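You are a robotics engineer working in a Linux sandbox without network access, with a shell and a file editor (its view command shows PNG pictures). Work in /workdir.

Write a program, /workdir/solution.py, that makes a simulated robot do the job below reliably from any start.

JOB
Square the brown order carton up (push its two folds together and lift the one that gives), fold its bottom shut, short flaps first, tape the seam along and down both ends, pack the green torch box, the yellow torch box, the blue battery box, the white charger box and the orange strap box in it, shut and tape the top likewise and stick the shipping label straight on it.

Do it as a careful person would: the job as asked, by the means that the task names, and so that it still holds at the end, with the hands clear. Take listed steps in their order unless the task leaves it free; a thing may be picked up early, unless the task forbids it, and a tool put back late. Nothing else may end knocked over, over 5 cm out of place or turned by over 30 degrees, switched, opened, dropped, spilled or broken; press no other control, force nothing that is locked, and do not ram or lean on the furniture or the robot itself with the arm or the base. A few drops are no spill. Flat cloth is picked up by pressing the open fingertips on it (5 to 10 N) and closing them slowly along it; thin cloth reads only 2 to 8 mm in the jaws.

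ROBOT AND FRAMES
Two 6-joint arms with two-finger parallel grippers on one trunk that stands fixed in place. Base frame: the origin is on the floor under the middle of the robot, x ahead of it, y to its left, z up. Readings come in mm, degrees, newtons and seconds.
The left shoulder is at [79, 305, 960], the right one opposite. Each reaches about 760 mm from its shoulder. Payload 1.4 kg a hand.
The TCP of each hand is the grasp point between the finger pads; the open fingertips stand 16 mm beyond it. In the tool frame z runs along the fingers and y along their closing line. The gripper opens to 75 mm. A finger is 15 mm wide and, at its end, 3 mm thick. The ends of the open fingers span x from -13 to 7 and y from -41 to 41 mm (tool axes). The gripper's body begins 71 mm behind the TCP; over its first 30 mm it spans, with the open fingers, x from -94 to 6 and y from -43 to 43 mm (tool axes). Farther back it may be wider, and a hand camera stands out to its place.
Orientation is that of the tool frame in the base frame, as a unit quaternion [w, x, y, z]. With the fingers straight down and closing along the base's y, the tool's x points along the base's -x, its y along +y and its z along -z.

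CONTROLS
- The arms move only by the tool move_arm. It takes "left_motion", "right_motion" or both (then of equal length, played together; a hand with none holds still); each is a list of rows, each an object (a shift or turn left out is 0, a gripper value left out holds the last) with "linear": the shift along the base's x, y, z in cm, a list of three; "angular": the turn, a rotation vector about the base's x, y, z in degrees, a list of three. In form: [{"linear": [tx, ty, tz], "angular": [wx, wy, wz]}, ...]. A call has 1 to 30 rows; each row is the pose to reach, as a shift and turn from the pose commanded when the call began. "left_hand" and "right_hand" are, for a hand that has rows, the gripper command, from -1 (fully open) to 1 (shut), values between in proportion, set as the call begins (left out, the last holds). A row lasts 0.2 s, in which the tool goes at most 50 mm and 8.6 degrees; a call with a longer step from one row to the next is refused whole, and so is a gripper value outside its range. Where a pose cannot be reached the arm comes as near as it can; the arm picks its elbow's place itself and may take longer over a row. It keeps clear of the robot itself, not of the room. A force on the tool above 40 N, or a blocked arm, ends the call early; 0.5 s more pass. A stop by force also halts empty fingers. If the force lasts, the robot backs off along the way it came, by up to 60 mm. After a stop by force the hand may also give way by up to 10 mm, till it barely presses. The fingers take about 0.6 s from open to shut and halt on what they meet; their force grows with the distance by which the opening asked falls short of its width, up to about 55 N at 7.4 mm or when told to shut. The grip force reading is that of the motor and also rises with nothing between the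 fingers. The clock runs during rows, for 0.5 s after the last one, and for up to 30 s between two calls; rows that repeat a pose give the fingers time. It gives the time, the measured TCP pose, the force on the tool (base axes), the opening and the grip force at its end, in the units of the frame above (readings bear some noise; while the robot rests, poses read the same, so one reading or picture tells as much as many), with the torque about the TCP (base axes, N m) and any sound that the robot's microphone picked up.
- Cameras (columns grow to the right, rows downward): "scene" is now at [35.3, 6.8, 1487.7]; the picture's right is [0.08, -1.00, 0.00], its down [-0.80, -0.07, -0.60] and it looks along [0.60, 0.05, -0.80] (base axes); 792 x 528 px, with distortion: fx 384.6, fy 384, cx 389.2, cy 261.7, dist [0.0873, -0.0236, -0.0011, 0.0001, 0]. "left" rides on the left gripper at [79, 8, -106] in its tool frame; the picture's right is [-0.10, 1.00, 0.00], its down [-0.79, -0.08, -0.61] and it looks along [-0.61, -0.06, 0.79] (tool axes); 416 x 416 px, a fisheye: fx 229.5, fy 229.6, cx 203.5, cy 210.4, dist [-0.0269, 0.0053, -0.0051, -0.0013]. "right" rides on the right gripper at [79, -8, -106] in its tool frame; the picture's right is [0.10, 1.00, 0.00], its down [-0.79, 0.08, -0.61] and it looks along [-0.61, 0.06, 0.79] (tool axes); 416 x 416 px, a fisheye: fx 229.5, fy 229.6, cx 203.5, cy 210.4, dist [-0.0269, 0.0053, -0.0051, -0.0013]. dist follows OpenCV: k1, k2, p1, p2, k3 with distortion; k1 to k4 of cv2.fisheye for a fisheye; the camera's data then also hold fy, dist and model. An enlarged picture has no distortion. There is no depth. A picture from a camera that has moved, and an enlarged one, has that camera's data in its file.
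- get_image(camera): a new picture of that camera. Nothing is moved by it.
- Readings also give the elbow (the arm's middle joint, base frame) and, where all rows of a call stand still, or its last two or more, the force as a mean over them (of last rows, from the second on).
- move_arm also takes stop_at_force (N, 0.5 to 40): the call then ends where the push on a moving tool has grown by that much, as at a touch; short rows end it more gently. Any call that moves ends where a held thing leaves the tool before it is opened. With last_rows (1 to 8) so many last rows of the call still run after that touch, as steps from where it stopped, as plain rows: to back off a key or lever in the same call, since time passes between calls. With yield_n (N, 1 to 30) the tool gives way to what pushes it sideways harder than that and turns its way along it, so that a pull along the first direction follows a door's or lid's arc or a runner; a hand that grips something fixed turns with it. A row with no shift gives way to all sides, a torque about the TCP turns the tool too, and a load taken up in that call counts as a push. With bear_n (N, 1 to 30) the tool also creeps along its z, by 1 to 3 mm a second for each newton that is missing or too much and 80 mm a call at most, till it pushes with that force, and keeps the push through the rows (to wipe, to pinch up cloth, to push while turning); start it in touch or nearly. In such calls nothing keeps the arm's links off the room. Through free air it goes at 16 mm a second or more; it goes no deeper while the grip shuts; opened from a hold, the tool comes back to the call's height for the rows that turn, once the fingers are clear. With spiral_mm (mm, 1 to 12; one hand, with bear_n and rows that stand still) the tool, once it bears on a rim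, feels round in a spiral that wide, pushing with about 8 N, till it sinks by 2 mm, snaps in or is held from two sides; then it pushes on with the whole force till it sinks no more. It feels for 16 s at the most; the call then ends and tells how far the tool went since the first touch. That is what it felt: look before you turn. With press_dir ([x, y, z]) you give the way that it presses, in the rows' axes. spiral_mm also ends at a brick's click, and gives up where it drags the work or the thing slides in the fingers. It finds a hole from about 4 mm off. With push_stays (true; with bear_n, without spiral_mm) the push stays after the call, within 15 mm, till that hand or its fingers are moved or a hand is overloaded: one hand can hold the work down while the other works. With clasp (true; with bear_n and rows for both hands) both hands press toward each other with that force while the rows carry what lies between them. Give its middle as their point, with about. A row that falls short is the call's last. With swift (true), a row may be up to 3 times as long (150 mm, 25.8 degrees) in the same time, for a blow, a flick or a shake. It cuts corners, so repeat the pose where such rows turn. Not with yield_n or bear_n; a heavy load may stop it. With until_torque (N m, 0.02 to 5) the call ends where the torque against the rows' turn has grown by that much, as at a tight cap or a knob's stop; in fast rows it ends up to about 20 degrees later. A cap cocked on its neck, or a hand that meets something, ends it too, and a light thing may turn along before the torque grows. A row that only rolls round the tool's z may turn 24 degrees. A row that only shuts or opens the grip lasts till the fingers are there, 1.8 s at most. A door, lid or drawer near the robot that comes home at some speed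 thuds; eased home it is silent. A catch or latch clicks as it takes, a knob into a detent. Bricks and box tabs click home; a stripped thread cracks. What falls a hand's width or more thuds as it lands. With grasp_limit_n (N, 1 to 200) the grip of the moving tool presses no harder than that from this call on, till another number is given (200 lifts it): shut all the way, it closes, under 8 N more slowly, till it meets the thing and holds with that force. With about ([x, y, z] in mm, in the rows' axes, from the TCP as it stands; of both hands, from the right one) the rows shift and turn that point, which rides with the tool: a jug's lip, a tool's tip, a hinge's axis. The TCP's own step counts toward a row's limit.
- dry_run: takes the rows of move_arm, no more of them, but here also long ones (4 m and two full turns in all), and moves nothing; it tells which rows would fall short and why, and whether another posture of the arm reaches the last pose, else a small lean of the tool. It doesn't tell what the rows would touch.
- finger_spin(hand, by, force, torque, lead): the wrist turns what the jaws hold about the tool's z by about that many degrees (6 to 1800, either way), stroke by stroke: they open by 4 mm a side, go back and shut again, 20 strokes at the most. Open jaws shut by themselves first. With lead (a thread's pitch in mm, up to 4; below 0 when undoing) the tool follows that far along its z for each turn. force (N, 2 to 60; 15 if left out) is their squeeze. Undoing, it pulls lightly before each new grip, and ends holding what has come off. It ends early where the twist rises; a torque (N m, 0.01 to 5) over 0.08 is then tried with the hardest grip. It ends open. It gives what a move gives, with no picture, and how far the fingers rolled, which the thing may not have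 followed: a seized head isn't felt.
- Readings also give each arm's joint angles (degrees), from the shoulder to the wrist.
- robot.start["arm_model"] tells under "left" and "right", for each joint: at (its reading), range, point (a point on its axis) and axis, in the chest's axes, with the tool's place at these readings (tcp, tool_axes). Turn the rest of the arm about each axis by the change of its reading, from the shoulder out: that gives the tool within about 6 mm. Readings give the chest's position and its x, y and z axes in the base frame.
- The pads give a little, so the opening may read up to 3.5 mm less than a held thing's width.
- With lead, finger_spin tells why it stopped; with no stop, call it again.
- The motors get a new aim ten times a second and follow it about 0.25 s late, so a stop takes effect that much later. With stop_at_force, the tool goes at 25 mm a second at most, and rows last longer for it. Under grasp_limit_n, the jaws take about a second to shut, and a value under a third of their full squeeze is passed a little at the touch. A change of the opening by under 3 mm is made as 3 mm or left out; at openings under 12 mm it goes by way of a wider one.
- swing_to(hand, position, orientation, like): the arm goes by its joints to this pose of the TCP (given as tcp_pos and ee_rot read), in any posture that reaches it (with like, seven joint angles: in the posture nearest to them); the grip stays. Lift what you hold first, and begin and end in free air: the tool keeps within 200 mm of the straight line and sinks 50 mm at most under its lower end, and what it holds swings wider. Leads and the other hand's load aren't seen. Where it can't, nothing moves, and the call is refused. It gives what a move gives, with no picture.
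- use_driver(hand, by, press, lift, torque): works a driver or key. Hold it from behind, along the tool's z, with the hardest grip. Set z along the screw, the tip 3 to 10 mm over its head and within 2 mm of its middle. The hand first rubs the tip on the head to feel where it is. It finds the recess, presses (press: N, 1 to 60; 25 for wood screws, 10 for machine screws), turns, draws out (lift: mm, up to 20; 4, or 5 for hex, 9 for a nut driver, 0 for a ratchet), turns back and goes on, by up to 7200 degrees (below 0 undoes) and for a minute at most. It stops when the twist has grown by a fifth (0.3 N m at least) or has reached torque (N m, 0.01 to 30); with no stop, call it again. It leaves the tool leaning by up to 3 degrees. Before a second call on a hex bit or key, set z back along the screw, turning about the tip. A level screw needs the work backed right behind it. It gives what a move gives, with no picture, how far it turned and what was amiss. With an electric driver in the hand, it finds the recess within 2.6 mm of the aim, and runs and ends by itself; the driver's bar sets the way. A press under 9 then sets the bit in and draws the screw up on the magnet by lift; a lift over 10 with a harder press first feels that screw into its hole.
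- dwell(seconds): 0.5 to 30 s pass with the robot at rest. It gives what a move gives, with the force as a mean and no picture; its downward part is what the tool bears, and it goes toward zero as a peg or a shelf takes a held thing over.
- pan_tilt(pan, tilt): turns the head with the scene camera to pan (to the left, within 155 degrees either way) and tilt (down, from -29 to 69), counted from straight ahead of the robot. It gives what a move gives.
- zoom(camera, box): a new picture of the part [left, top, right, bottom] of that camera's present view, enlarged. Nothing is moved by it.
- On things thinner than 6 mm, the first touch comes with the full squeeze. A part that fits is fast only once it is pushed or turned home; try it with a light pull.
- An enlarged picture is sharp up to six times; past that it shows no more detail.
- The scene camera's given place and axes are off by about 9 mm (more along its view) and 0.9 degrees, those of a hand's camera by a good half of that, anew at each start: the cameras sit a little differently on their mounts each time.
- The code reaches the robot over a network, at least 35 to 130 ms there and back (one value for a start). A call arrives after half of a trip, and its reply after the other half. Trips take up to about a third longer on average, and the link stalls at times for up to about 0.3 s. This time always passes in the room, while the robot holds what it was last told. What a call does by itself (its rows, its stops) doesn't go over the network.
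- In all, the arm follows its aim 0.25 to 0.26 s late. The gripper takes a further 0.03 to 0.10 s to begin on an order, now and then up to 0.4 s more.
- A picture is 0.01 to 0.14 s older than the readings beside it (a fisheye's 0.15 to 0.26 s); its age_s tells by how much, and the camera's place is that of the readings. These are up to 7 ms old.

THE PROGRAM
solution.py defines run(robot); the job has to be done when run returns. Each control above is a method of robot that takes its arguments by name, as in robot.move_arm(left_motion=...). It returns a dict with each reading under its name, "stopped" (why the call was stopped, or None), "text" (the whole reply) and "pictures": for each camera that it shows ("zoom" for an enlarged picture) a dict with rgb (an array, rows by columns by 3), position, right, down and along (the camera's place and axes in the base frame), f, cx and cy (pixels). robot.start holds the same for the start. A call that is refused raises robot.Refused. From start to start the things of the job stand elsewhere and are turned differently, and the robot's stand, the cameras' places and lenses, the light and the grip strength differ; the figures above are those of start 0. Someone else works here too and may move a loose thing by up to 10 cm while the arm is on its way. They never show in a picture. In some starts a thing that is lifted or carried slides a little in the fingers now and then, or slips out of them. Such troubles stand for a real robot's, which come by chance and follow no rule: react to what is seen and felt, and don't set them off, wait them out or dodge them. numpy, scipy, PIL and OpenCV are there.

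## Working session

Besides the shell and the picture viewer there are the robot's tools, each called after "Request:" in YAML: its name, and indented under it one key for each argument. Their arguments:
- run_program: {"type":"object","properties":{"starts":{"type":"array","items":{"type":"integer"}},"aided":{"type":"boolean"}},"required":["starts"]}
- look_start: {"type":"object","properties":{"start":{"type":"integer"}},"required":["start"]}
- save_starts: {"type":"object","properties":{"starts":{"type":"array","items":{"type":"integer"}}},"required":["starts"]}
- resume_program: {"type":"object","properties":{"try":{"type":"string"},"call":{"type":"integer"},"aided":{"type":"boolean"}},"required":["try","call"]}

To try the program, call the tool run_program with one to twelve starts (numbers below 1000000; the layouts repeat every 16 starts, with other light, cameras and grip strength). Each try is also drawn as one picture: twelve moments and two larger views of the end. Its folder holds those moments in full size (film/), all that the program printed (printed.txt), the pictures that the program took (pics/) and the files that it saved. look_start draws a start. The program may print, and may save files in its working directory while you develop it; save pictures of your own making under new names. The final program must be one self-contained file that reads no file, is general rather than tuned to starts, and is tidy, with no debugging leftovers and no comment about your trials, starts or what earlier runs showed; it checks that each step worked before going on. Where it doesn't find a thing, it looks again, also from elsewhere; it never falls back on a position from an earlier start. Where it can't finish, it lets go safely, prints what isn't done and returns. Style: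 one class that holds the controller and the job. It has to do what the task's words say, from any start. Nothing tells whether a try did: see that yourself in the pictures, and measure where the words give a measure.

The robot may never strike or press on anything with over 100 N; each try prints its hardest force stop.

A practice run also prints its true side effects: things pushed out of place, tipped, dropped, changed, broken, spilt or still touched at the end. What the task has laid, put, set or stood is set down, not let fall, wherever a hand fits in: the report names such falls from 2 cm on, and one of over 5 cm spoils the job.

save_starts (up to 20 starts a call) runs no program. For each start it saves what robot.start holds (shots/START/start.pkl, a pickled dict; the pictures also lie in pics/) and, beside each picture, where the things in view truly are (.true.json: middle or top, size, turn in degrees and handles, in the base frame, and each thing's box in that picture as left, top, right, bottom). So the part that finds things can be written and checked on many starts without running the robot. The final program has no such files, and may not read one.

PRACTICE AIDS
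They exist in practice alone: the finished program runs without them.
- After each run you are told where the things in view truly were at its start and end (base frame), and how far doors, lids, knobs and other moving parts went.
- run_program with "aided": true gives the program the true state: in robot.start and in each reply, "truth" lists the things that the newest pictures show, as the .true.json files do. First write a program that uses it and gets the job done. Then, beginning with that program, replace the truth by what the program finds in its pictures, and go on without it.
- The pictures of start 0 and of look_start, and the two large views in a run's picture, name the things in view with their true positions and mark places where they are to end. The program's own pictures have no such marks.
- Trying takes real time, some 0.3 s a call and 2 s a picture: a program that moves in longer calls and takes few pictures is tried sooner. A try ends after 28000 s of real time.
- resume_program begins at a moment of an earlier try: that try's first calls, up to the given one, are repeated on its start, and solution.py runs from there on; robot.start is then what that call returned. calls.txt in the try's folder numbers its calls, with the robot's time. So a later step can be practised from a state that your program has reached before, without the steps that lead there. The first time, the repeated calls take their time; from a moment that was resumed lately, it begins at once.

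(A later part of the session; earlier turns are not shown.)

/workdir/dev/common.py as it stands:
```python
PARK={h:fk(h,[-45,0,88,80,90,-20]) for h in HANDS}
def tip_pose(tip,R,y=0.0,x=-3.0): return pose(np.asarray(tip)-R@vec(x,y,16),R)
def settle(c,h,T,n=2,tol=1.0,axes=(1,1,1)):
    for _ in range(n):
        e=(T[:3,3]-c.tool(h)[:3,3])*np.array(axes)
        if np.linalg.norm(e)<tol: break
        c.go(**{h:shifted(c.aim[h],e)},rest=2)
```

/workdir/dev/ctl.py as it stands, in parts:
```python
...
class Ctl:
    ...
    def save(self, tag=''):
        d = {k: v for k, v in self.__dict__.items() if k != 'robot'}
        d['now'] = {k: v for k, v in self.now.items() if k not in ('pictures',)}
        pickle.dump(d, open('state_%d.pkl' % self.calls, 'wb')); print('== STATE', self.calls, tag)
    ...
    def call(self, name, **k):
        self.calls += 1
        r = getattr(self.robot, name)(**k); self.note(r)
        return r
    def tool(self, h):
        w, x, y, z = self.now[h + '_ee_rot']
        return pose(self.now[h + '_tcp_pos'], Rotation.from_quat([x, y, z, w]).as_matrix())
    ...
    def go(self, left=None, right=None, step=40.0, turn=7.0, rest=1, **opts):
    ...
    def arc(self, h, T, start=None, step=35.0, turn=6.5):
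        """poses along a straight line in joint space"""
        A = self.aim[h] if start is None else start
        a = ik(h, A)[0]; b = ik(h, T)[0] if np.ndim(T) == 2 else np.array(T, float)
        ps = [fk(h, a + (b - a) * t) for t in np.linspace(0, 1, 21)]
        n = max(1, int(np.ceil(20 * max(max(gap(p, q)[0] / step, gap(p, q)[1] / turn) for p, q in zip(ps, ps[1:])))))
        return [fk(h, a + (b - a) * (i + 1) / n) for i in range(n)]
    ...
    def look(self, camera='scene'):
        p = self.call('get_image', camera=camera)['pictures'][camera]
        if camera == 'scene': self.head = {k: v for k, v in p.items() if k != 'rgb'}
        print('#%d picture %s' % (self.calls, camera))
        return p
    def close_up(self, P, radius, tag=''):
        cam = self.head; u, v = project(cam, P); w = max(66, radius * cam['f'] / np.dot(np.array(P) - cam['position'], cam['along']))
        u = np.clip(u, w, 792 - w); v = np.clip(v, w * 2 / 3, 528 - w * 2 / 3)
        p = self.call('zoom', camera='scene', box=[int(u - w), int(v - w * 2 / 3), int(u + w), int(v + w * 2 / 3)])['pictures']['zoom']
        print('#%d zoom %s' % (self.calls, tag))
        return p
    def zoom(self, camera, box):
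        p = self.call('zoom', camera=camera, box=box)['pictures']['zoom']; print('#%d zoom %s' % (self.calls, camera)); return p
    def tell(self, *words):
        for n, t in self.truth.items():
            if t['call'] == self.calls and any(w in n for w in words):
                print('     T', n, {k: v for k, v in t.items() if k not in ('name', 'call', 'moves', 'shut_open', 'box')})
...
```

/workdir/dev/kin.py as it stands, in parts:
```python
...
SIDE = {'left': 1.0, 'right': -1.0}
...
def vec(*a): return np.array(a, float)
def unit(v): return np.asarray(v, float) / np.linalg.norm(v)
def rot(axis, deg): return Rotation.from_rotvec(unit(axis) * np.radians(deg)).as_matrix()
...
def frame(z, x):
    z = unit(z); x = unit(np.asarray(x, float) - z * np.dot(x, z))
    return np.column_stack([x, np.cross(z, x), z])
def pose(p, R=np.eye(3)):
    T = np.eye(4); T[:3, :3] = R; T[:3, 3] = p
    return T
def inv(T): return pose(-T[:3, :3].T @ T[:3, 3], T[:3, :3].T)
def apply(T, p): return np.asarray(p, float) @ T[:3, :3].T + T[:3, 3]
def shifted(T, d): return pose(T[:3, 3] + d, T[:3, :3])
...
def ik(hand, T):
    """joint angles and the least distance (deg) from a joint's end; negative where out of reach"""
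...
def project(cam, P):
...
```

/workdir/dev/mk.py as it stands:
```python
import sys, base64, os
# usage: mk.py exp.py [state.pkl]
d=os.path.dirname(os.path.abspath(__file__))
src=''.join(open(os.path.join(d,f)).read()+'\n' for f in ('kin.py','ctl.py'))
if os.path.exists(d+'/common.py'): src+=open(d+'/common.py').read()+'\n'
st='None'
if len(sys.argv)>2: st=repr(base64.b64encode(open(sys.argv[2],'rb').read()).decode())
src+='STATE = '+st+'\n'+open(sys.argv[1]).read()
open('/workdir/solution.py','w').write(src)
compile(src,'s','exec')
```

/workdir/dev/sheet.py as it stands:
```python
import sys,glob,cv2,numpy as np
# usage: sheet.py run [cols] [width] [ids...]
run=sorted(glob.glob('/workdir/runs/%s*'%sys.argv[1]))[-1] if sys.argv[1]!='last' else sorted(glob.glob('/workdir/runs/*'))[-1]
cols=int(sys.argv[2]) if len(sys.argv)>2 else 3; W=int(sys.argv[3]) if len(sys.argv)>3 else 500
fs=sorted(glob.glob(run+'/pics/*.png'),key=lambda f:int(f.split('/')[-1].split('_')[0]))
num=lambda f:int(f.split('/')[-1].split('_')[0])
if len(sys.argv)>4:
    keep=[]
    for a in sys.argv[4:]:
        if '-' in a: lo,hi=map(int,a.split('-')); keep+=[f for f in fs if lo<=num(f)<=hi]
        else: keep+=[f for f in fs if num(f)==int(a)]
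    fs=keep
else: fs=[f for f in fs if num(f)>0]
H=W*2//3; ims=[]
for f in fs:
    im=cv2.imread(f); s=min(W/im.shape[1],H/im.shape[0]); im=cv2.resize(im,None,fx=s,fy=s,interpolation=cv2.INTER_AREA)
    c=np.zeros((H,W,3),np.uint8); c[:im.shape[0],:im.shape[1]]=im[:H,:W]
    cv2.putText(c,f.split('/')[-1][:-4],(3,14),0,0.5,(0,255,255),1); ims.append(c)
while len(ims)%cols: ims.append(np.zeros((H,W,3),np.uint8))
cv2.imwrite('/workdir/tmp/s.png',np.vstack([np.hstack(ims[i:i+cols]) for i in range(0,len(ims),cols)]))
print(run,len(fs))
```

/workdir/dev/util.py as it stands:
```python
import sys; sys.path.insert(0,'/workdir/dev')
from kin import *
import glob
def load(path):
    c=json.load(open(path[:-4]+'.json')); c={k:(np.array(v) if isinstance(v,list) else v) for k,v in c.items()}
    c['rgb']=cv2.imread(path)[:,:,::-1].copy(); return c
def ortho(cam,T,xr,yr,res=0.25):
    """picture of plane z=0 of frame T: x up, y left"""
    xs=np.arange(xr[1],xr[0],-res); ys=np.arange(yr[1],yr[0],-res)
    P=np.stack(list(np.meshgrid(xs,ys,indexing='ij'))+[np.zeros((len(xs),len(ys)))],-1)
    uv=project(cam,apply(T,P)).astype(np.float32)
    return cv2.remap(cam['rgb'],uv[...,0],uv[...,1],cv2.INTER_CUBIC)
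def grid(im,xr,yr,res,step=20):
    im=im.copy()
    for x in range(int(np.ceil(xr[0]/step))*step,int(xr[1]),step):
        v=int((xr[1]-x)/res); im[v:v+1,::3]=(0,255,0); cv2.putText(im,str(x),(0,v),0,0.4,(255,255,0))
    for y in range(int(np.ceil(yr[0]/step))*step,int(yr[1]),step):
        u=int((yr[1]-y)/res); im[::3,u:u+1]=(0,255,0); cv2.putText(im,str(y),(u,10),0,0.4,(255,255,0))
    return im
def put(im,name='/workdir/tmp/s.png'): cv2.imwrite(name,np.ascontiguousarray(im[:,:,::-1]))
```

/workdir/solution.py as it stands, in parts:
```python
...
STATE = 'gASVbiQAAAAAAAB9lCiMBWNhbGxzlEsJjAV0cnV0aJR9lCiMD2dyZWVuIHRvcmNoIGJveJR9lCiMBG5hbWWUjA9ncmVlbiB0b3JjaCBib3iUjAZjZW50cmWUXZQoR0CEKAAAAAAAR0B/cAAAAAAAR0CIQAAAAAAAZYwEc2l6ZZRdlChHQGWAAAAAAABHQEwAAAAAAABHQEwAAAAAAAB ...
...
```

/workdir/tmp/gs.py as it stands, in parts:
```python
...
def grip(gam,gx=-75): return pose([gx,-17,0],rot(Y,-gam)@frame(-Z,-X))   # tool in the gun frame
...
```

View /workdir/start0/pics/000_scene.png

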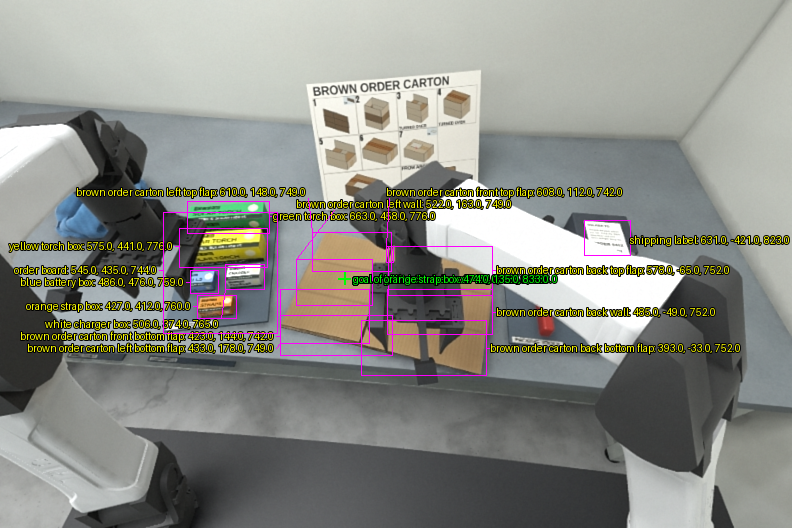

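```bash
cd /workdir; ls runs/002_start6/pics | grep png; cat runs/002_start6/printed.txt | head -40; cat runs/011_start8/printed.txt | cut -c1-260
```

```text
000_left.png
000_right.png
000_scene.png
002_scene.png
003_zoom.png
004_zoom.png
005_zoom.png
006_zoom.png
007_zoom.png
008_zoom.png
009_zoom.png
010_zoom.png
[{"name": "green torch box", "centre": [328.0, 423.0, 776.0], "size": [172.0, 56.0, 56.0], "yaw": 72.0, "tilt": 0, "foot_top_z": [748.0, 804.0]}, {"name": "brown order carton inside", "top": [362.0, 75.0, 833.0], "size": [238.0, 168.0], "yaw": -77.0}, {"name": "yellow torch box", "centre": [413.0, 395.0, 776.0], "size": [172.0, 56.0, 56.0], "yaw": 72.0, "tilt": 0, "foot_top_z": [748.0, 804.0]}, {"name": "blue battery box", "centre": [474.0, 321.0, 759.0], "size": [72.0, 40.0, 22.0], "yaw": 72.0, "tilt": 0, "foot_top_z": [748.0, 770.0]}, {"name": "white charger box", "centre": [506.0, 420.0, 765.0], "size": [70.0, 40.0, 34.0], "yaw": 72.0, "tilt": 0, "foot_top_z": [748.0, 782.0]}, {"name": "orange strap box", "centre": [556.0, 349.0, 760.0], "size": [66.0, 36.0, 24.0], "yaw": 72.0, "tilt": 0, "foot_top_z": [748.0, 772.0]}, {"name": "shipping label", "centre": [517.0, -468.0, 823.0], "size": [76.0, 114.0, 0.0], "yaw": -93.0, "tilt": 0, "foot_top_z": [822.0, 824.0]}, {"name": "packing tools board", "centre": [456.0, -395.0, 744.0], "size": [270.0, 340.0, 8.0], "yaw": -93.0, "tilt": 0, "foot_top_z": [740.0, 748.0]}, {"name": "red tape gun", "centre": [458.0, -309.0, 777.0], "size": [307.0, 125.0, 58.0], "yaw": -3.0, "tilt": 0, "foot_top_z": [748.0, 806.0], "handles": [[364.0, -322.0, 777.0]]}, {"name": "label feeder", "centre": [543.0, -469.0, 785.0], "size": [120.0, 118.0, 75.0], "yaw": -93.0, "tilt": 0, "foot_top_z": [748.0, 823.0]}, {"name": "brown order carton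 left bottom flap", "centre": [307.0, 99.0, 749.0], "handles": [[278.0, 62.0, 750.0]], "moves": "turns", "axis": [0.23, -0.97, 0.03], "pivot": [352.0, 109.0, 749.0], "now": 0.0, "shut_open": [90.0, 0.0]}, {"name": "order board", "centre": [442.0, 386.0, 744.0], "size": [210.0, 320.0, 8.0], "yaw": 72.0, "tilt": 0, "foot_top_z": [740.0, 748.0]}, {"name": "brown order carton left wall", "centre": [395.0, 119.0, 749.0], "moves": "turns", "axis": [-0.97, -0.23, 0.0], "pivot": [415.0, 31.0, 750.0], "now": 2.0, "shut_open": [90.0, 0.0]}, {"name": "brown order carton back bottom flap", "centre": [352.0, -112.0, 752.0], "handles": [[325.0, -160.0, 752.0]], "moves": "turns", "axis": [0.23, -0.97, 0.0], "pivot": [397.0, -101.0, 752.0], "now": 0.0, "shut_open": [90.0, 0.0]}, {"name": "brown order carton front bottom flap", "centre": [312.0, 63.0, 742.0], "handles": [[266.0, 95.0, 742.0]], "moves": "turns", "axis": [-0.23, 0.97, 0.0], "pivot": [356.0, 74.0, 742.0], "now": 0.0, "shut_open": [90.0, 0.0]}, {"name": "brown order carton left top flap", "centre": [483.0, 139.0, 749.0], "handles": [[519.0, 148.0, 749.0]], "moves": "turns", "axis": [-0.23, 0.97, -0.03], "pivot": [438.0, 129.0, 749.0], "now": 0.0, "shut_open": [90.0, 0.0]}]
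clock: 3.0
left_tcp_pos: [213.2, 471.3, 1035.3]
left_ee_rot: [-0.001, -0.001, 1.0, 0.007]
left_ft_force: [0.0, -0.1, -1.2]
left_moment: [0.06, 0.03, 0.0]
left_grip_width: 74.9
left_gripper_force: 0.0
left_joint angles: [-40.6, -1.7, 0.0, 93.6, 87.7, 90.7, -40.5]
left_elbow: [69.2, 308.1, 1224.1]
left hand out of reach, approached as far as the arm can: row 12 (row 12: joint 4 at its end (1 is at the shoulder); short by 19.0 mm and 0.0 degrees)
right_tcp_pos: [218.1, -495.7, 1034.5]
right_ee_rot: [-0.004, 0.0, 1.0, -0.005]
right_ft_force: [-2.3, 2.6, -1.8]
right_moment: [0.0, 0.01, -0.04]
right_grip_width: 74.9
right_gripper_force: 0.1
right_joint angles: [-43.7, 3.0, 0.0, 89.2, 87.7, 90.7, -43.7]
right_elbow: [84.0, -323.1, 1224.1]
right hand out of reach, approached as far as the arm can: row 12 (row 12: joint 4 at its end (1 is at the shoulder); short by 6.0 mm and 0.0 degrees)
left joints allow a turn about the tool's z of: [40.0, -140.0]
right joints allow a turn about the tool's z of: [170.0, -70.0]
chest position: [-0.1, 0.1, 960.1]
chest axes: [[1.0, 0.0, 0.0], [0.0, 1.0, 0.0], [0.0, 0.0, 1.0]]
head pan, tilt: [1.5, 61.4]
dict_keys(['stopped', 'text', 'clock', 'left_tcp_pos', 'left_ee_rot', 'left_ft_force', 'left_moment', 'left_grip_width', 'left_gripper_force', 'left_joint angles', 'left_elbow', 'left hand out of reach, approached as far as the arm can', 'right_tcp_pos', 'right_ee_rot', 'right_ft_force', 'right_moment', 'right_grip_width', 'right_gripper_force', 'right_joint angles', 'right_elbow', 'right hand out of reach, approached as far as the arm can', "left joints allow a turn about the tool's z of", "right joints allow a turn about the tool's z of", 'chest position', 'chest axes', 'head pan, tilt', 'truth', 'pictures']) dict_keys([])
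taken
[{"name": "green torch box", "centre": [328.0, 423.0, 776.0], "size": [172.0, 56.0, 56.0], "yaw": 72.0, "tilt": 0, "foot_top_z": [748.0, 804.0]}, {"name": "brown order carton inside", "top": [362.0, 75.0, 833.0], "size": [238.0, 168.0], "yaw": -77.0}, {"name": "yellow torch box", "centre": [413.0, 395.0, 776.0], "size": [172.0, 56.0, 56.0], "yaw": 72.0, "tilt": 0, "foot_top_z": [748.0, 804.0]}, {"name": "blue battery box", "centre": [474.0, 321.0, 759.0], "size": [72.0, 40.0, 22.0], "yaw": 72.0, "tilt": 0, "foot_top_z": [748.0, 770.0]}, {"name": "white charger box", "centre": [506.0, 420.0, 765.0], "size": [70.0, 40.0, 34.0], "yaw": 72.0, "tilt": 0, "foot_top_z": [748.0, 782.0]}, {"name": "orange strap box", "centre": [556.0, 349.0, 760.0], "size": [66.0, 36.0, 24.0], "yaw": 72.0, "tilt": 0, "foot_top_z": [748.0, 772.0]}, {"name": "shipping label", "centre": [517.0, -468.0, 823.0], "size": [76.0, 114.0, 0.0], "yaw": -93.0, "tilt": 0, "foot_top_z": [822.0, 824.0]}, {"name": "order board", "centre": [442.0, 386.0, 744.0], "size": [210.0, 320.0, 8.0], "yaw": 72.0, "tilt": 0, "foot_top_z": [740.0, 748.0]}, {"name": "packing tools board", "centre": [456.0, -395.0, 744.0], "size": [270.0, 340.0, 8.0], "yaw": -93.0, "tilt": 0, "foot_top_z": [740.0, 748.0]}, {"name": "red tape gun", "centre": [458.0, -309.0, 777.0], "size": [307.0, 125.0, 58.0], "yaw": -3.0, "tilt": 0, "foot_top_z": [748.0, 806.0], "handles": [[364.0, -322.0, 777.0]]}, {"name": "label feeder", "centre": [543.0, -469.0, 785.0], "size": [120.0, 118.0, 75.0], "yaw": -93.0, "tilt": 0, "foot_top_z": [748.0, 823.0]}]
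{'position': array([  25.1,    1.9, 1476.7]), 'right': array([ 0.0267, -0.9996,  0.    ]), 'down': array([-0.878 , -0.0234, -0.4781]), 'along': array([ 0.4779,  0.0127, -0.8783]), 'f': 1959.7, 'cx': -351.9, 'cy': 444.0, 'age_s': 0.034, 'rgb': (524, 792, 3)}
{'position': array([  25.1,    1.9, 1476.7]), 'right': array([ 0.0267, -0.9996,  0.    ]), 'down': array([-0.878 , -0.0234, -0.4781]), 'along': array([ 0.4779,  0.0127, -0.8783]), 'f': 1956.2, 'cx': -379.7, 'cy': 277.4, 'age_s': 0.024, 'rgb': (524, 792, 3)}
{'position': array([  25.1,    1.9, 1476.7]), 'right': array([ 0.0267, -0.9996,  0.    ]), 'down': array([-0.878 , -0.0234, -0.4781]), 'along': array([ 0.4779,  0.0127, -0.8783]), 'f': 1979.2, 'cx': -740.8, 'cy': 549.7, 'age_s': 0.037, 'rgb': (524, 792, 3)}
{'position': array([  25.1,    1.9, 1476.7]), 'right': array([ 0.0267, -0.9996,  0.    ]), 'down': array([-0.878 , -0.0234, -0.4781]), 'along': array([ 0.4779,  0.0127, -0.8783]), 'f': 996.4, 'cx': 381.8, 'cy': 262.1, 'age_s': 0.04, 'rgb': (524, 792, 3)}
#10  l p [427.2 358.8 756.7] e [16.5 39.8 -3.7] F [-0.5  7.9  1.3] P [-1.2 -8.8 -2.1] w 0.0 q [-15  52  84  52  70 -22]
#10  r p [390.3 -66.9 814.9] e [ -9.2 -42.8 -20.9] F [-4.3 -9.3  0.7] P [0.6 9.3 0.2] w 0.0 q [25 36 99 34 72 31]
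#11  l p [426.4 353.9 757. ] e [ 34.5  88.4 -26. ] F [ 2.3 18.4  1.1] P [ -2.5 -20.3  -1.3] w 0.0 q [-15  53  84  52  69 -22]
#11  r p [393.8 -58.1 820.3] e [ -9.1 -82.1 -42.7] F [ -2.7 -19.8   3.7] P [ 1.2 19.9 -2.1] w 0.0 q [26 36 98 34 71 31]
#12 zoom 
     A kw 157.3, lbf -0.1, ltf -0.8, lw 22.7, rbf -0, rtf -0.1, rw 22.7 [([419.0, 230.0, 742.0], -95.0, 0, [250.0, 96.0, 4.0])]
#13  l p [426.6 358.4 756.6] e [ 9.2 20.   1.6] F [0.7 3.8 3.1] P [-0.8 -4.6 -2.3] w 0.0 q [-16  53  84  52  70 -22]
#13  r p [392.8 -57.1 832.8] e [ -2.6 -20.7 -11.4] F [-0.1 -4.3  0.2] P [0.  4.6 0.6] w 0.0 q [25 34 99 34 69 32]
#14  l p [426.9 359.4 756.9] e [ 7.1 17.2 -3.5] F [1.7 2.8 0.2] P [-0.6 -3.6  0.2] w 0.0 q [-16  53  84  52  70 -22]
#14  r p [394.2 -28.1 875.1] e [ -1.9 -18.1  -7.7] F [-0.4 -4.4 -0.3] P [ 0.1  4.2 -0.1] w 0.0 q [28 33 90 42 69 36]
#15 zoom 
     A kw 136.2, fbf 0.3, lbf -0.1, ltf -0.8, lw 43.8, rbf -0, rtf -0.1, rw 43.8 [([418.0, 230.0, 742.0], -95.0, 0, [250.0, 96.0, 4.0])]
#16  l p [425.5 359.4 758.6] e [ 5.3 16.4 -8. ] F [ 1.4  2.1 -2.1] P [-0.3 -3.1  2.1] w 0.0 q [-16  53  83  53  70 -22]
#16  r p [397.7  14.6 908. ] e [ -0.5 -11.4  -0.7] F [-1.8 -3.   0.9] P [ 0.2  3.2 -1.5] w 0.0 q [32 35 79 48 69 40]
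#17 zoom 
     A kw 117.9, fbf 0.3, lbf -0.1, ltf -0.8, lw 62.1, rbf -0, rtf -0.1, rw 62.1 [([417.0, 229.0, 743.0], -95.0, 1, [250.0, 96.0, 4.0])]
#18  l p [416.8 298.3 761.4] e [ 0.3  9.4 -6.3] F [ 0.   1.8 -1.7] P [ 0.2 -2.   1.4] w 0.0 q [-11  52  87  52  60 -19]
#18  r p [394.  -14.2 915.4] e [-0.5 -4.6 -3.9] F [ 1.6 -0.7 -0.1] P [0.1 0.9 0.6] w 0.0 q [28 30 87 45 64 36]
#19 zoom 
     A kbf -0.1, ktf -0, kw 112.4, lbf -0.1, ltf -0.8, lw 67.6, rbf -0, rtf -0.1, rw 67.6 []
#20  l p [414.3 235.5 760.5] e [ 1.8  8.5 -6.3] F [ 0.   1.1 -1.1] P [-0.2 -2.2  0.9] w 0.0 q [ -7  55  89  49  45 -17]
#20  r p [390.2 -54.9 921.2] e [-0.6 -4.  -4.7] F [ 1.3 -1.8 -0.4] P [-0.   0.6  1. ] w 0.0 q [23 26 93 46 63 31]
#21 zoom 
     A kbf -0.1, ktf -0, kw 116.1, lbf -0.1, ltf -0.8, lw 63.9, rbf -0, rtf -0.1, rw 63.9 []
#22  l p [414.9 220.2 753. ] e [ 2.9  8.7 -7.7] F [-1.   1.2 -1. ] P [-0.5 -2.6  1.1] w 0.0 q [ -7  61  85  52  36 -22]
#22  r p [390.  -47.5 921. ] e [-0.7 -6.1 -1.1] F [ 0.5 -0.7  0.5] P [ 0.2  2.3 -0.8] w 0.0 q [23 25 95 42 60 32]
#23 zoom 
     A kbf -0.1, ktf -0, kw 123.9, lbf -0.1, ltf -0.8, lw 56.1, rbf -0, rtf -0.1, rw 56.1 []
== STATE 23 90
#24  l p [414.1 219.4 752.1] e [ 1.1  5.6 -6.5] F [-0.9  1.  -0.8] P [-0.3 -1.9  1.1] w 0.0 q [ -9  66  80  59  30 -28]
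#24  r p [387.4 -46.9 917.9] e [-2.6 -4.1 -2.9] F [ 0.7 -0.7 -0.6] P [0.4 1.4 0.1] w 0.0 q [22 24 99 37 55 32]
#25 zoom 
     A kbf -0.1, ktf -0, kw 132, lbf -0.1, ltf -0.8, lw 48, rbf -0, rtf -0.1, rw 48 []
#26  l p [416.1 224.4 751.5] e [ 0.8 -1.4  2. ] F [-1.8  0.2  0.5] P [-0.1  0.2 -0.4] w 0.0 q [ -9  67  79  60  31 -29]
#26  r p [ 383.4 -153.5  890.8] e [ 1.  -0.7 -1.4] F [ 0.6  0.  -0.8] P [-0.3 -0.1  0.6] w 0.0 q [  6  23 108  40  51  14]
#27 zoom 
     A kbf -0, ktf 0, kw 138.5, lbf -0.1, ltf -0.8, lw 41.5, rbf -0.1 [([402.0, 83.0, 760.0], -95.0, 8, [250.0, 96.0, 4.0])]
#28  l p [414.  222.2 751.6] e [ 0.7  7.7 -7.1] F [ 1.4  2.1 -2. ] P [-0.1 -2.7  0.9] w 0.0 q [ -9  67  80  59  31 -28]
#28  r p [394.2  10.  911.5] e [-0.3 -7.   4.6] F [-1.8 -2.4  1. ] P [ 0.6  3.8 -2.9] w 0.0 q [28 30 93 32 58 40]
#29 zoom 
     A kbf -0, ktf 0, kw 145.6, lbf -0.1, ltf -0.8, lw 34.4, rbf -0.1, rtf -0.1, rw 34.4 []
#30  l p [416.  225.1 751.3] e [ 0.7 -0.7  1.8] F [-0.5 -0.4  0.5] P [-0.   0.1 -0.3] w 0.0 q [ -9  67  79  60  31 -29]
#30  r p [387.5 -97.1 914.3] e [ 0.1 -0.8 -4.6] F [ 0.8  0.8 -0.6] P [-0.1 -0.5  1.5] w 0.0 q [ 14  22 103  40  53  25]
#31 zoom 
     A ktf 0, kw 146.6, lbf -0.1, ltf -0.8, lw 33.4, rbf -0.1, rtf -0.1, rw 33.4 [([403.0, 96.0, 793.0], -95.0, 24, [250.0, 96.0, 4.0])]
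#32  l p [415.3 221.4 751.5] e [ 1.9  6.5 -7.2] F [ 2.1  1.9 -1.8] P [-0.5 -1.8  1.2] w 0.0 q [ -9  67  79  59  30 -28]
#32  r p [397.2  54.  886.2] e [-0.2 -3.5  2.8] F [-1.4 -1.2  0.4] P [ 0.3  1.9 -1.4] w 0.0 q [33 36 89 27 59 45]
#33 zoom 
     A kw 143.7, fbf 0.3, ftf 1, lbf -0.1, ltf -0.7, lw 36.3, rtf -0.1, rw 36.3 [([406.0, 122.0, 835.0], -95.0, 48, [250.0, 96.0, 4.0])]
#34  l p [415.7 224.4 751. ] e [ 0.4 -1.4  1.5] F [-0.5 -0.5  0.6] P [-0.1  0.5 -0.2] w 0.0 q [ -9  67  79  59  31 -29]
#34  r p [393.8 -51.1 921. ] e [ 2.2 -1.3 -4.3] F [ 0.1 -0.2 -0.1] P [-0.5 -0.5  1.4] w 0.0 q [21 25 98 37 55 32]
#35 zoom 
     A kbf -0, kw 148.6, lbf -0.1, ltf -0.7, lw 31.4, rbf -0.1, rtf -0.1, rw 31.4 [([406.0, 100.0, 808.0], -94.0, 32, [250.0, 96.0, 4.0])]
```

```bash
cd /workdir; python3 dev/sheet.py 002 3 520 3-10
```

```text
/workdir/runs/002_start6 8
```

View /workdir/tmp/s.png

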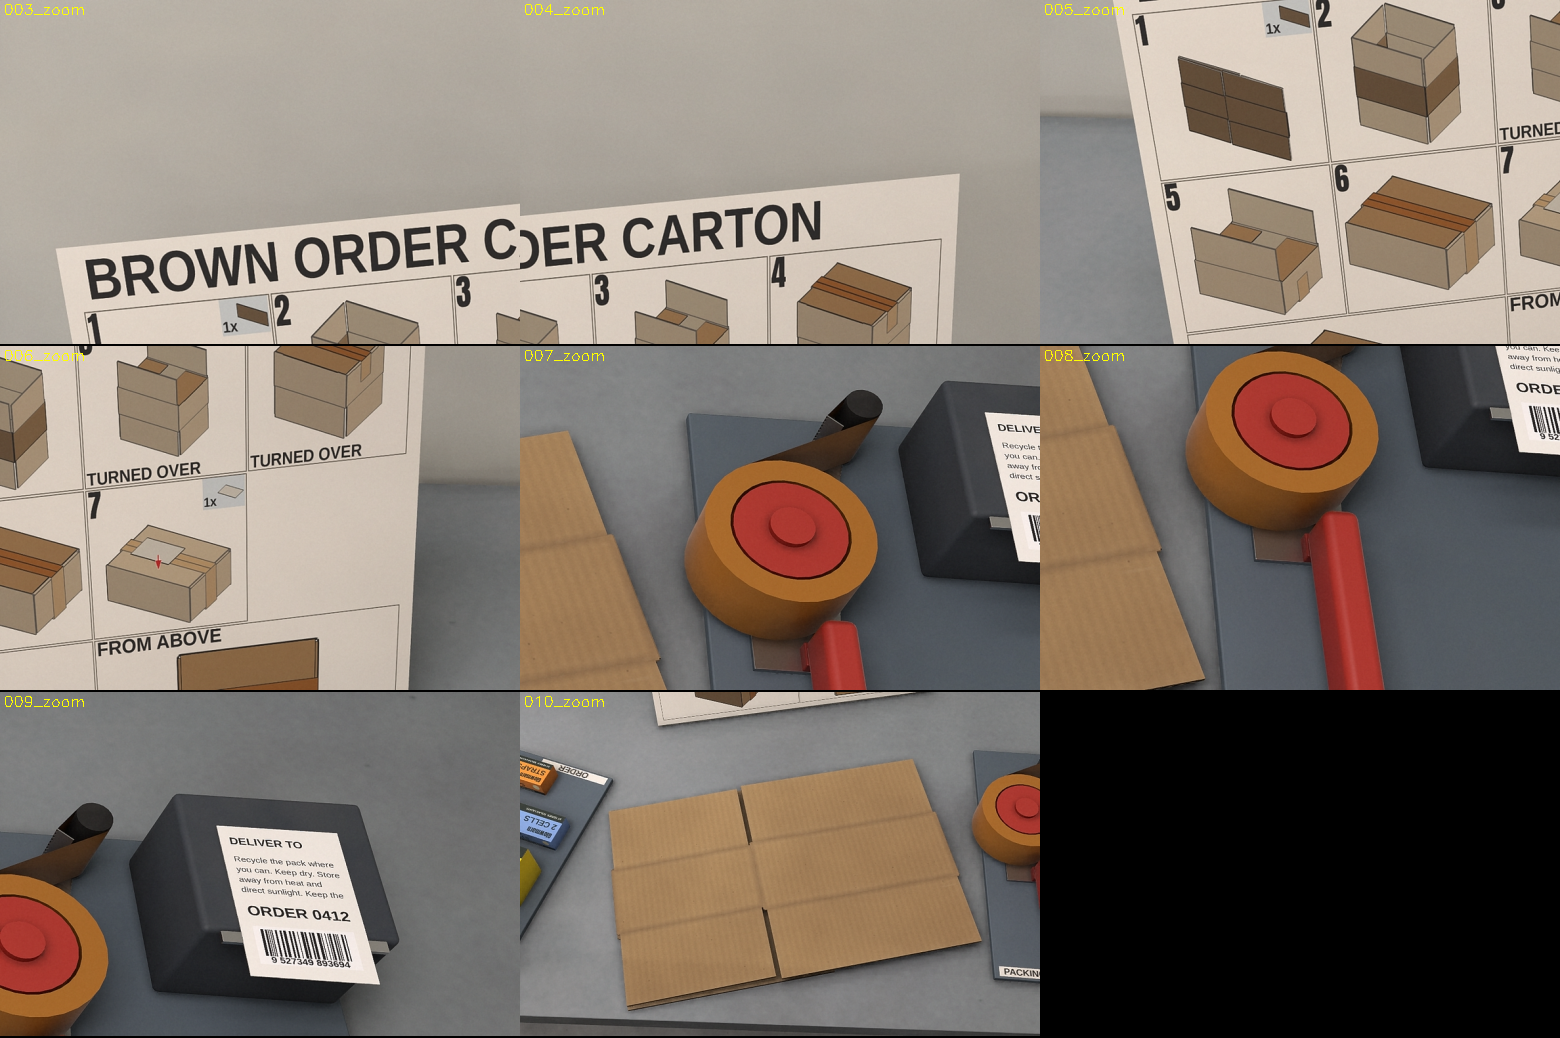

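```bash
cd /workdir; cat > dev/e5.py <<'E'
def run(robot):
    c=Ctl(robot,STATE)
    c.go(left=c.arc('left',PARK['left']),right=c.arc('right',PARK['right']))
    c.look()
    g=c.truth['red tape gun']; G=pose(g['centre'],rot(Z,g['yaw']))
    H=pose([-52,-17,-6],rot(Y,-25)@frame(-Z,-X))
    T=G@H; up=shifted(T,vec(0,0,80))
    c.go(right=c.arc('right',up),grip={'right':60})
    c.go(right=shifted(T,vec(0,0,35)),rest=2); 
    e=shifted(T,vec(0,0,35))[:3,3]-c.tool('right')[:3,3]
    c.go(right=shifted(T,e),step=15,rest=2)
    c.look('right')
    c.grip(right=0,rest=6); c.close_up(G[:3,3],220); c.tell('gun')
    c.go(right=shifted(T,vec(0,0,120)),step=15,rest=4)
    c.call('dwell',seconds=2); print(c.now['right_ft_force'],c.now['right_moment'],c.now['right_gripper_force'])
    c.close_up(G[:3,3]+vec(0,0,120),220); c.tell('gun'); print(np.round(c.tool('right')@inv(H),2)); c.look('right')
    c.save('held')
    # side view for the scene camera
    for nm,P,R in (('a',vec(470,-60,1080),rot(Z,40)@rot(Y,-35)),('b',vec(420,-60,1000),rot(Z,40)@rot(X,-60)),('c',vec(420,-100,1000),rot(Z,20)@rot(X,70))):
        T=pose(P,R)@H; print(ik('right',T))
        if ik('right',T)[1]<1: continue
        c.go(right=c.arc('right',T),rest=3)
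        Gn=c.tool('right')@inv(H)
        c.close_up(apply(Gn,[30,0,0]),200); c.tell('gun'); print(np.round(Gn,2))
        c.close_up(apply(Gn,[120,-30,0]),70)
E
python3 dev/mk.py dev/e5.py
```

```text
(no output)
```

Request:
run_program:
  starts: [8]
  aided: true

```text
start 8: the program ran to its end; ended at 34 s after 21 calls; force stops 0; side effects: od gun is still touched; picture: runs/012_start8/film.png
truly, at the start (base frame, mm): green torch box middle [645.0, 503.0, 776.0], turned -95.0 degrees; brown order carton inside top [377.0, 236.0, 833.0], turned -95.0 degrees; yellow torch box middle [555.0, 511.0, 776.0], turned -95.0 degrees; blue battery box middle [480.0, 570.0, 759.0], turned -95.0 degrees; white charger box middle [471.0, 467.0, 765.0], turned -95.0 degrees; orange strap box middle [405.0, 525.0, 760.0], turned -95.0 degrees; shipping label middle [470.0, -363.0, 823.0], turned -90.0 degrees; brown order carton back bottom flap middle [310.0, 61.0, 752.0], turned to 0.0 degrees (shut 90.0, open 0.0); brown order carton back wall middle [404.0, 53.0, 752.0], turned to 178.0 degrees (shut 90.0, open 0.0); brown order carton back top flap middle [497.0, 45.0, 752.0], turned to 0.0 degrees (shut 90.0, open 0.0); red tape gun middle [403.0, -208.0, 777.0], turned 0.0 degrees; brown order carton front bottom flap middle [326.0, 240.0, 742.0], turned to 0.0 degrees (shut 90.0, open 0.0); brown order carton left bottom flap middle [333.0, 275.0, 749.0], turned to 0.0 degrees (shut 90.0, open 0.0); brown order carton left wall middle [422.0, 267.0, 749.0], turned to 2.0 degrees (shut 90.0, open 0.0); brown order carton front top flap middle [513.0, 224.0, 742.0], turned to 0.0 degrees (shut 90.0, open 0.0); packing tools board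 middle [405.0, -293.0, 744.0], turned -90.0 degrees
truly, at the end (base frame, mm): green torch box middle [645.0, 503.0, 776.0], turned -95.0 degrees; brown order carton inside top [377.0, 236.0, 833.0], turned -95.0 degrees; yellow torch box middle [555.0, 511.0, 776.0], turned -95.0 degrees; blue battery box middle [480.0, 570.0, 759.0], turned -95.0 degrees; white charger box middle [471.0, 467.0, 765.0], turned -95.0 degrees; orange strap box middle [405.0, 525.0, 760.0], turned -95.0 degrees; shipping label middle [470.0, -363.0, 823.0], turned -90.0 degrees; red tape gun middle [426.0, -114.0, 978.0], turned 16.0 degrees; brown order carton right wall middle [401.0, 18.0, 745.0], turned to 2.0 degrees (shut 90.0, open 0.0); brown order carton right bottom flap middle [311.0, 26.0, 745.0], turned to -0.0 degrees (shut 90.0, open 0.0); packing tools board middle [405.0, -293.0, 744.0], turned -90.0 degrees; brown order carton back wall middle [404.0, 53.0, 752.0], turned to 178.0 degrees (shut 90.0, open 0.0); brown order carton right top flap middle [490.0, 10.0, 745.0], turned to -0.0 degrees (shut 90.0, open 0.0); brown order carton back bottom flap middle [310.0, 61.0, 752.0], turned to 0.0 degrees (shut 90.0, open 0.0); brown order carton back top flap middle [497.0, 45.0, 752.0], turned to 0.0 degrees (shut 90.0, open 0.0); label feeder middle [496.0, -363.0, 785.0], turned -90.0 degrees
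truly, parts that move: brown order carton back bottom flap turns from 90 (shut) to 0 (open) degrees: 0 at the start, 0 to 0 on the way, 0 at the end; brown order carton back wall turns from 90 (shut) to 0 (open) degrees: 178 at the start, 178 to 178 on the way, 178 at the end; brown order carton back top flap turns from 90 (shut) to 0 (open) degrees: 0 at the start, 0 to 0 on the way, 0 at the end; brown order carton front bottom flap turns from 90 (shut) to 0 (open) degrees: 0 at the start, 0 to 0 on the way, 0 at the end; brown order carton left bottom flap turns from 90 (shut) to 0 (open) degrees: 0 at the start, 0 to 0 on the way, 0 at the end; brown order carton left wall turns from 90 (shut) to 0 (open) degrees: 2 at the start, 2 to 2 on the way, 2 at the end; brown order carton front top flap turns from 90 (shut) to 0 (open) degrees: 0 at the start, 0 to 0 on the way, 0 at the end; brown order carton right wall turns from 90 (shut) to 0 (open) degrees: 2 at the start, 2 to 2 on the way, 2 at the end
 [0.8 0.9 1.2] F [-0.4  1.1  0.5] P [ 0.5 -0.  -1.7] w 60.0 q [ 16  16 142  -3  97  15]
#6 picture right
#7  r p [ 350.1 -227.2  770.4] e [ 1.9 -0.1  1.1] F [-0.4  0.5  1. ] P [ 0.   0.2 -0.6] w 21.9 q [ 16  16 143  -3  97  14]
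#8 zoom 
     T red tape gun {'centre': [407.0, -217.0, 778.0], 'size': [307.0, 125.0, 58.0], 'yaw': -6.0, 'tilt': 2, 'foot_top_z': [747.0, 810.0], 'handles': [[312.0, -225.0, 777.0]]}
#9  r p [ 332.9 -232.   877.3] e [-18.1  -7.  -13.7] F [-0.4 -0.2 -4.2] P [0.7 0.8 5.7] w 21.8 q [ 16  -1 130  32  97  14]
[0.4, -1.0, -5.0] [-0.07, 0.3, 0.01] 57.1
#11 zoom 
     T red tape gun {'centre': [389.0, -220.0, 879.0], 'size': [307.0, 125.0, 58.0], 'yaw': -5.0, 'tilt': 6, 'foot_top_z': [833.0, 924.0], 'handles': [[295.0, -229.0, 888.0]]}
[[   1.    -0.     0.1  385.3]
 [   0.     1.     0.  -214.7]
 [  -0.1   -0.     1.   878.6]
 [   0.     0.     0.     1. ]]
#12 picture right
== STATE 12 held
(array([ 22.5,  -2.8, 110.8,  13.1,  74.9,  -8.9]), np.float64(64.1709550528139))
#13  r p [ 437.6 -107.5 1011.3] e [-13.3  -9.3 -34. ] F [-0.4 -0.6 -3.6] P [-0.2  0.4  5. ] w 21.8 q [ 23  -1 112  18  76  -9]
#14 zoom 
     T red tape gun {'centre': [462.0, -74.0, 1040.0], 'size': [307.0, 125.0, 58.0], 'yaw': 32.0, 'tilt': 27, 'foot_top_z': [939.0, 1141.0], 'handles': [[402.0, -132.0, 996.0]]}
[[   0.7   -0.6   -0.3  460.9]
 [   0.6    0.8   -0.3  -67.5]
 [   0.5    0.     0.9 1041.2]
 [   0.     0.     0.     1. ]]
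#15 zoom 
(array([ 53.8,  12.9, 103.3,  37.5, 149.7, -16. ]), np.float64(28.341108838887408))
#16  r p [ 381.8 -107.4  990.8] e [ -7.2  -3.5 -20.9] F [-1.  -1.4 -3.6] P [1.2 1.5 4.9] w 21.8 q [ 54  14 104  40 146 -16]
#17 zoom 
     T red tape gun {'centre': [415.0, -66.0, 966.0], 'size': [307.0, 125.0, 58.0], 'yaw': 40.0, 'tilt': 56, 'foot_top_z': [891.0, 1042.0], 'handles': [[350.0, -133.0, 985.0]]}
[[  0.8  -0.4  -0.5 410.5]
 [  0.7   0.3   0.7 -63.4]
 [ -0.1  -0.8   0.5 974.4]
 [  0.    0.    0.    1. ]]
#18 zoom 
(array([  3.8,  12.5, 117.9,  21.3,  20.6,  21.3]), np.float64(18.63205894923527))
#19  r p [ 368.  -121.6  963. ] e [ -3.2  -3.6 -19. ] F [-0.1  0.5 -3.9] P [1.3 0.8 4.4] w 21.8 q [  4  13 119  23  25  22]
#20 zoom 
     T red tape gun {'centre': [426.0, -114.0, 978.0], 'size': [307.0, 125.0, 58.0], 'yaw': 16.0, 'tilt': 71, 'foot_top_z': [881.0, 1075.0], 'handles': [[336.0, -145.0, 980.0]]}
[[   0.9   -0.     0.3  418.6]
 [   0.3    0.4   -0.9 -104.4]
 [  -0.1    0.9    0.4  976.3]
 [   0.     0.     0.     1. ]]
#21 zoom
```

```bash
cd /workdir; python3 dev/sheet.py last 3 528
```

```text
/workdir/runs/012_start8 11
```

View /workdir/tmp/s.png

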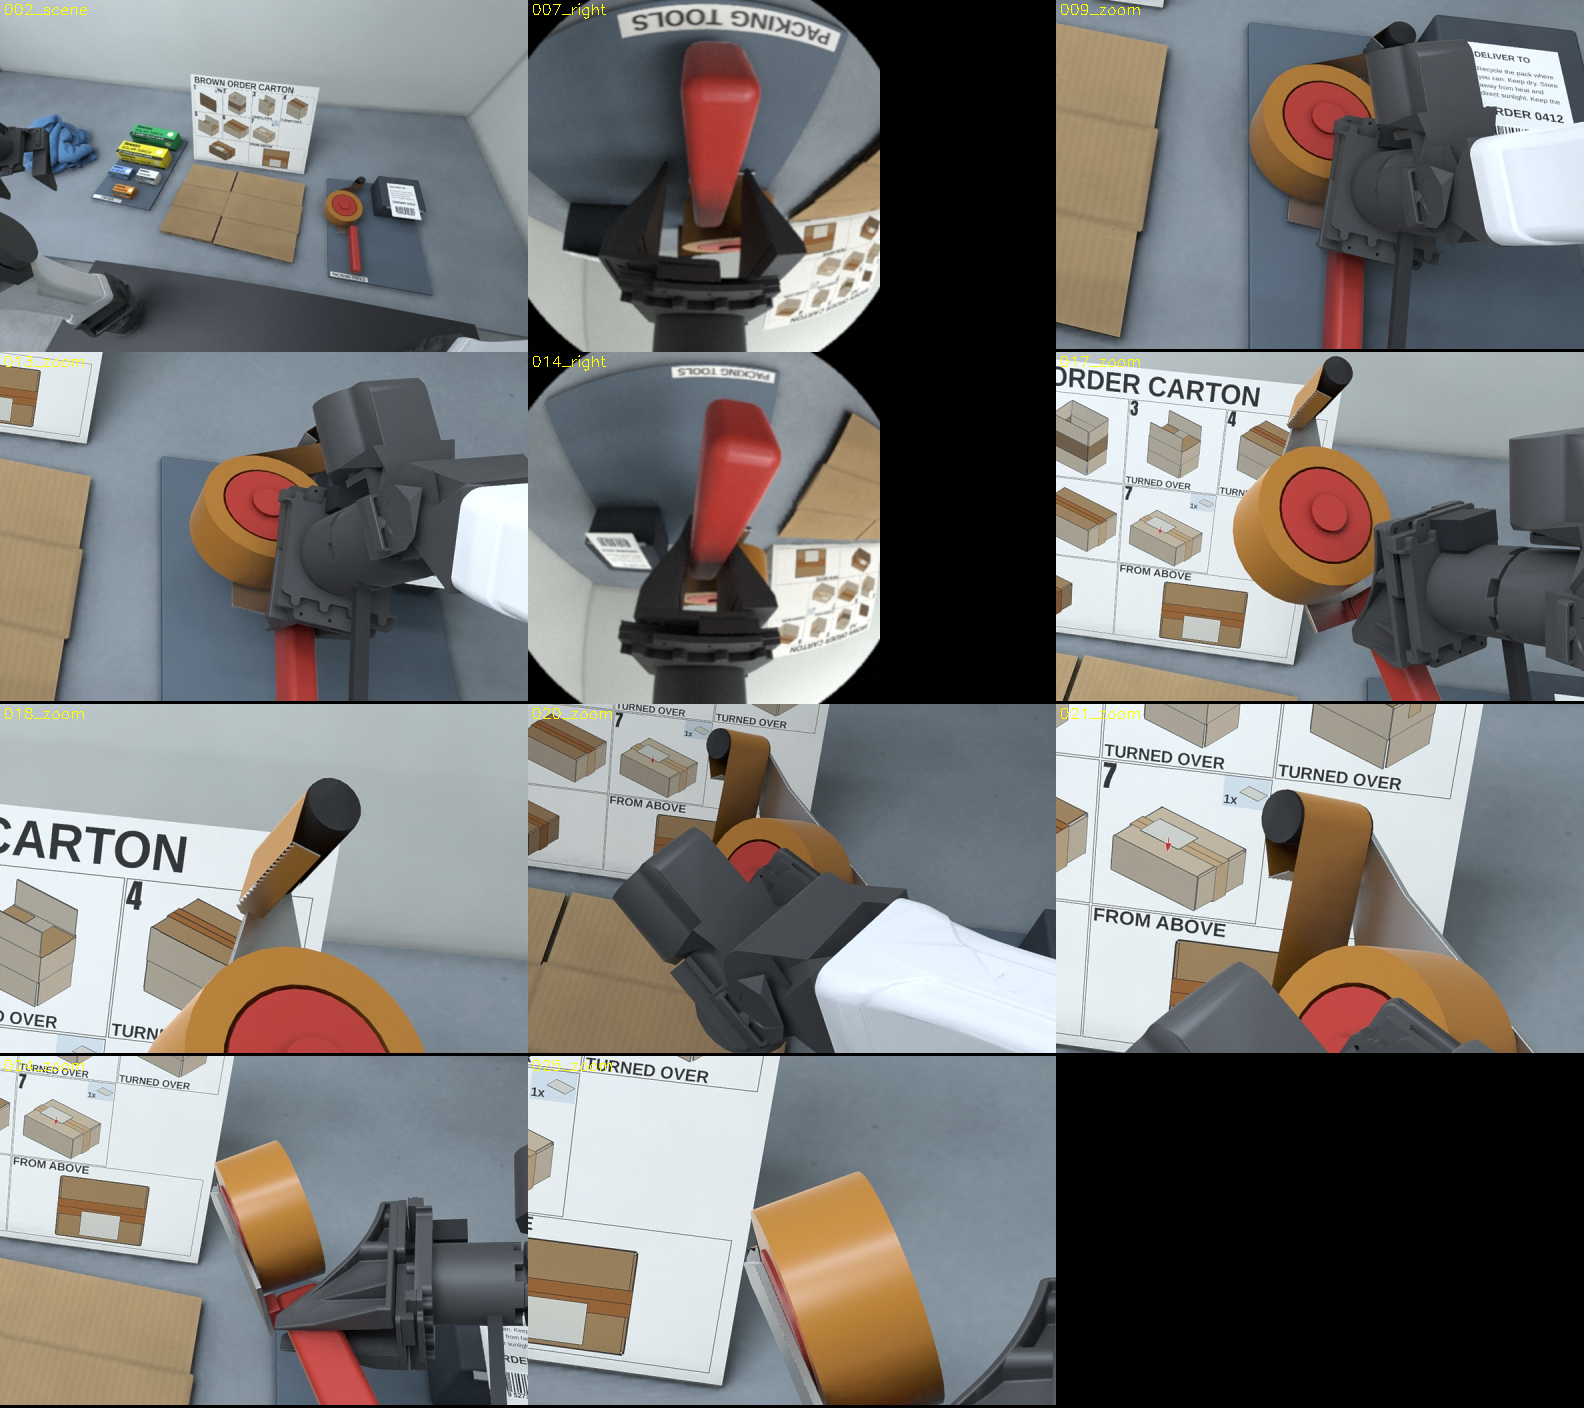

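```bash
cd /workdir
cat >> dev/common.py <<'E'
ROLLER=vec(141.5,-50.5,0)
def gunpose(P,t,delta,n=-Z):
    g=n*np.cos(np.radians(delta))-t*np.sin(np.radians(delta)); gz=unit(np.cross(g,-t*np.cos(np.radians(delta))-n*np.sin(np.radians(delta)))); R=np.column_stack([g,np.cross(gz,g),gz])
    return pose(P-R@ROLLER,R)
def hand_cam(c,h):
    T=c.tool(h); s=SIDE[h]; R=T[:3,:3]
    return dict(position=apply(T,[79,8*s,-106]),right=R@unit([-0.1*s,1,0]),down=R@unit([-0.79,-0.08*s,-0.61]),along=R@unit([-0.61,-0.06*s,0.79]),f=229.5,cx=203.5,cy=210.4,model='fisheye',dist=[-0.0269,0.0053,-0.0051,-0.0013])
def hand_zoom(c,h,P,radius,tag=''):
    cam=hand_cam(c,h); u,v=project(cam,P); w=np.clip(radius*229.5/np.linalg.norm(P-cam['position']),35,200)
    u=np.clip(u,w,416-w); v=np.clip(v,w,416-w)
    return c.zoom(h,[int(u-w),int(v-w),int(u+w),int(v+w)])
E
cat > tmp/t.py <<'E'
import sys; sys.path.insert(0,'/workdir/dev')
from util import *
HANDS=('left','right'); exec(open('/workdir/dev/common.py').read())
H=pose([-52,-17,-6],rot(Y,-25)@frame(-Z,-X))
for az in (0,15,30):
  t=-rot(Z,az)@X
  for d in (0,20,40,60,75):
    print(az,d,[ (ik('right',gunpose(vec(420,0,766)+t*s,t,d)@H)[0].round(),round(ik('right',gunpose(vec(420,0,766)+t*s,t,d)@H)[1])) for s in (-100,100)])
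for p in ([400,330,900],[350,330,880],[300,330,880]):
  for dz in (-0.2,-0.5):
    T=pose(p,frame(vec(0.5,-1,dz),-X)); print(p,dz,ik('left',T))
E
python3 tmp/t.py
```

```text
0 0 [(array([ 15.,  53.,  65.,  32.,  29., 123.]), -5), (array([ 25.,  15., 131.,  -8.,  35., 138.]), -20)]
0 20 [(array([ 18.,  35., 102.,  -3.,  35., 121.]), -3), (array([ 32.,   3., 152., -31.,  47., 134.]), -16)]
0 40 [(array([ 22.,  29., 127., -36.,  42., 115.]), 3), (array([ 44.,   5., 169., -62.,  62., 127.]), -9)]
0 60 [(array([ 26.,  37., 142., -73.,  49., 107.]), 11), (array([  59.,   46.,  177., -120.,   81.,  116.]), -32)]
0 75 [(array([  28.,   53.,  145., -100.,   53.,   99.]), -12), (array([  69.,   79.,  169., -152.,   93.,  104.]), -64)]
15 0 [(array([18., 79., 14., 80., 25., 98.]), -17), (array([ 20.,  25., 111.,  32.,  26., 102.]), 16)]
15 20 [(array([19., 46., 78., 28., 27., 98.]), 20), (array([ 22.,   8., 138.,   1.,  28., 104.]), 14)]
15 40 [(array([ 20.,  34., 112., -13.,  28.,  98.]), 20), (array([ 24.,   1., 163., -36.,  32., 103.]), 12)]
15 60 [(array([ 20.,  38., 132., -55.,  30.,  95.]), 23), (array([  28.,   40.,  179., -108.,   36.,  101.]), -20)]
15 75 [(array([ 21.,  52., 137., -87.,  31.,  93.]), 1), (array([  31.,   90.,  173., -162.,   40.,   96.]), -74)]
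30 0 [(array([ 22.,  80.,  14., 102.,  26.,  72.]), -66), (array([18., 43., 83., 78., 28., 63.]), 10)]
30 20 [(array([21., 73., 25., 82., 23., 68.]), 2), (array([ 15.,  25., 112.,  56.,  24.,  54.]), 22)]
30 40 [(array([19., 45., 87., 31., 20., 65.]), 18), (array([ 11.,  16., 134.,  37.,  19.,  40.]), 17)]
30 60 [(array([ 18.,  40., 115., -13.,  16.,  67.]), 14), (array([  6.,  20., 149.,  22.,  12.,  17.]), 10)]
30 75 [(array([ 17.,  49., 126., -55.,  13.,  74.]), 11), (array([  2.,  38., 148.,  28.,   8., -20.]), 6)]
[400, 330, 900] -0.2 (array([-32.5,  43.4,  98.2,  68.6,  11.8, -35.7]), np.float64(9.753948736328047))
[400, 330, 900] -0.5 (array([-30.2,  31.7, 104.5,  51.9,  24.4, -20.4]), np.float64(22.353261352835947))
[350, 330, 880] -0.2 (array([-37.3,  44.2, 106.7,  75.3,  14.7, -52.2]), np.float64(12.679600264257616))
[350, 330, 880] -0.5 (array([-34.7,  29.4, 114.8,  53.4,  25.4, -30.9]), np.float64(23.3640335906627))
[300, 330, 880] -0.2 (array([-43.4,  42.3, 115.1,  80.9,  19.6, -64.9]), np.float64(7.081921679556714))
[300, 330, 880] -0.5 (array([-40.6,  25.8, 122.5,  60.2,  27.7, -43. ]), np.float64(25.665315851857525))
```

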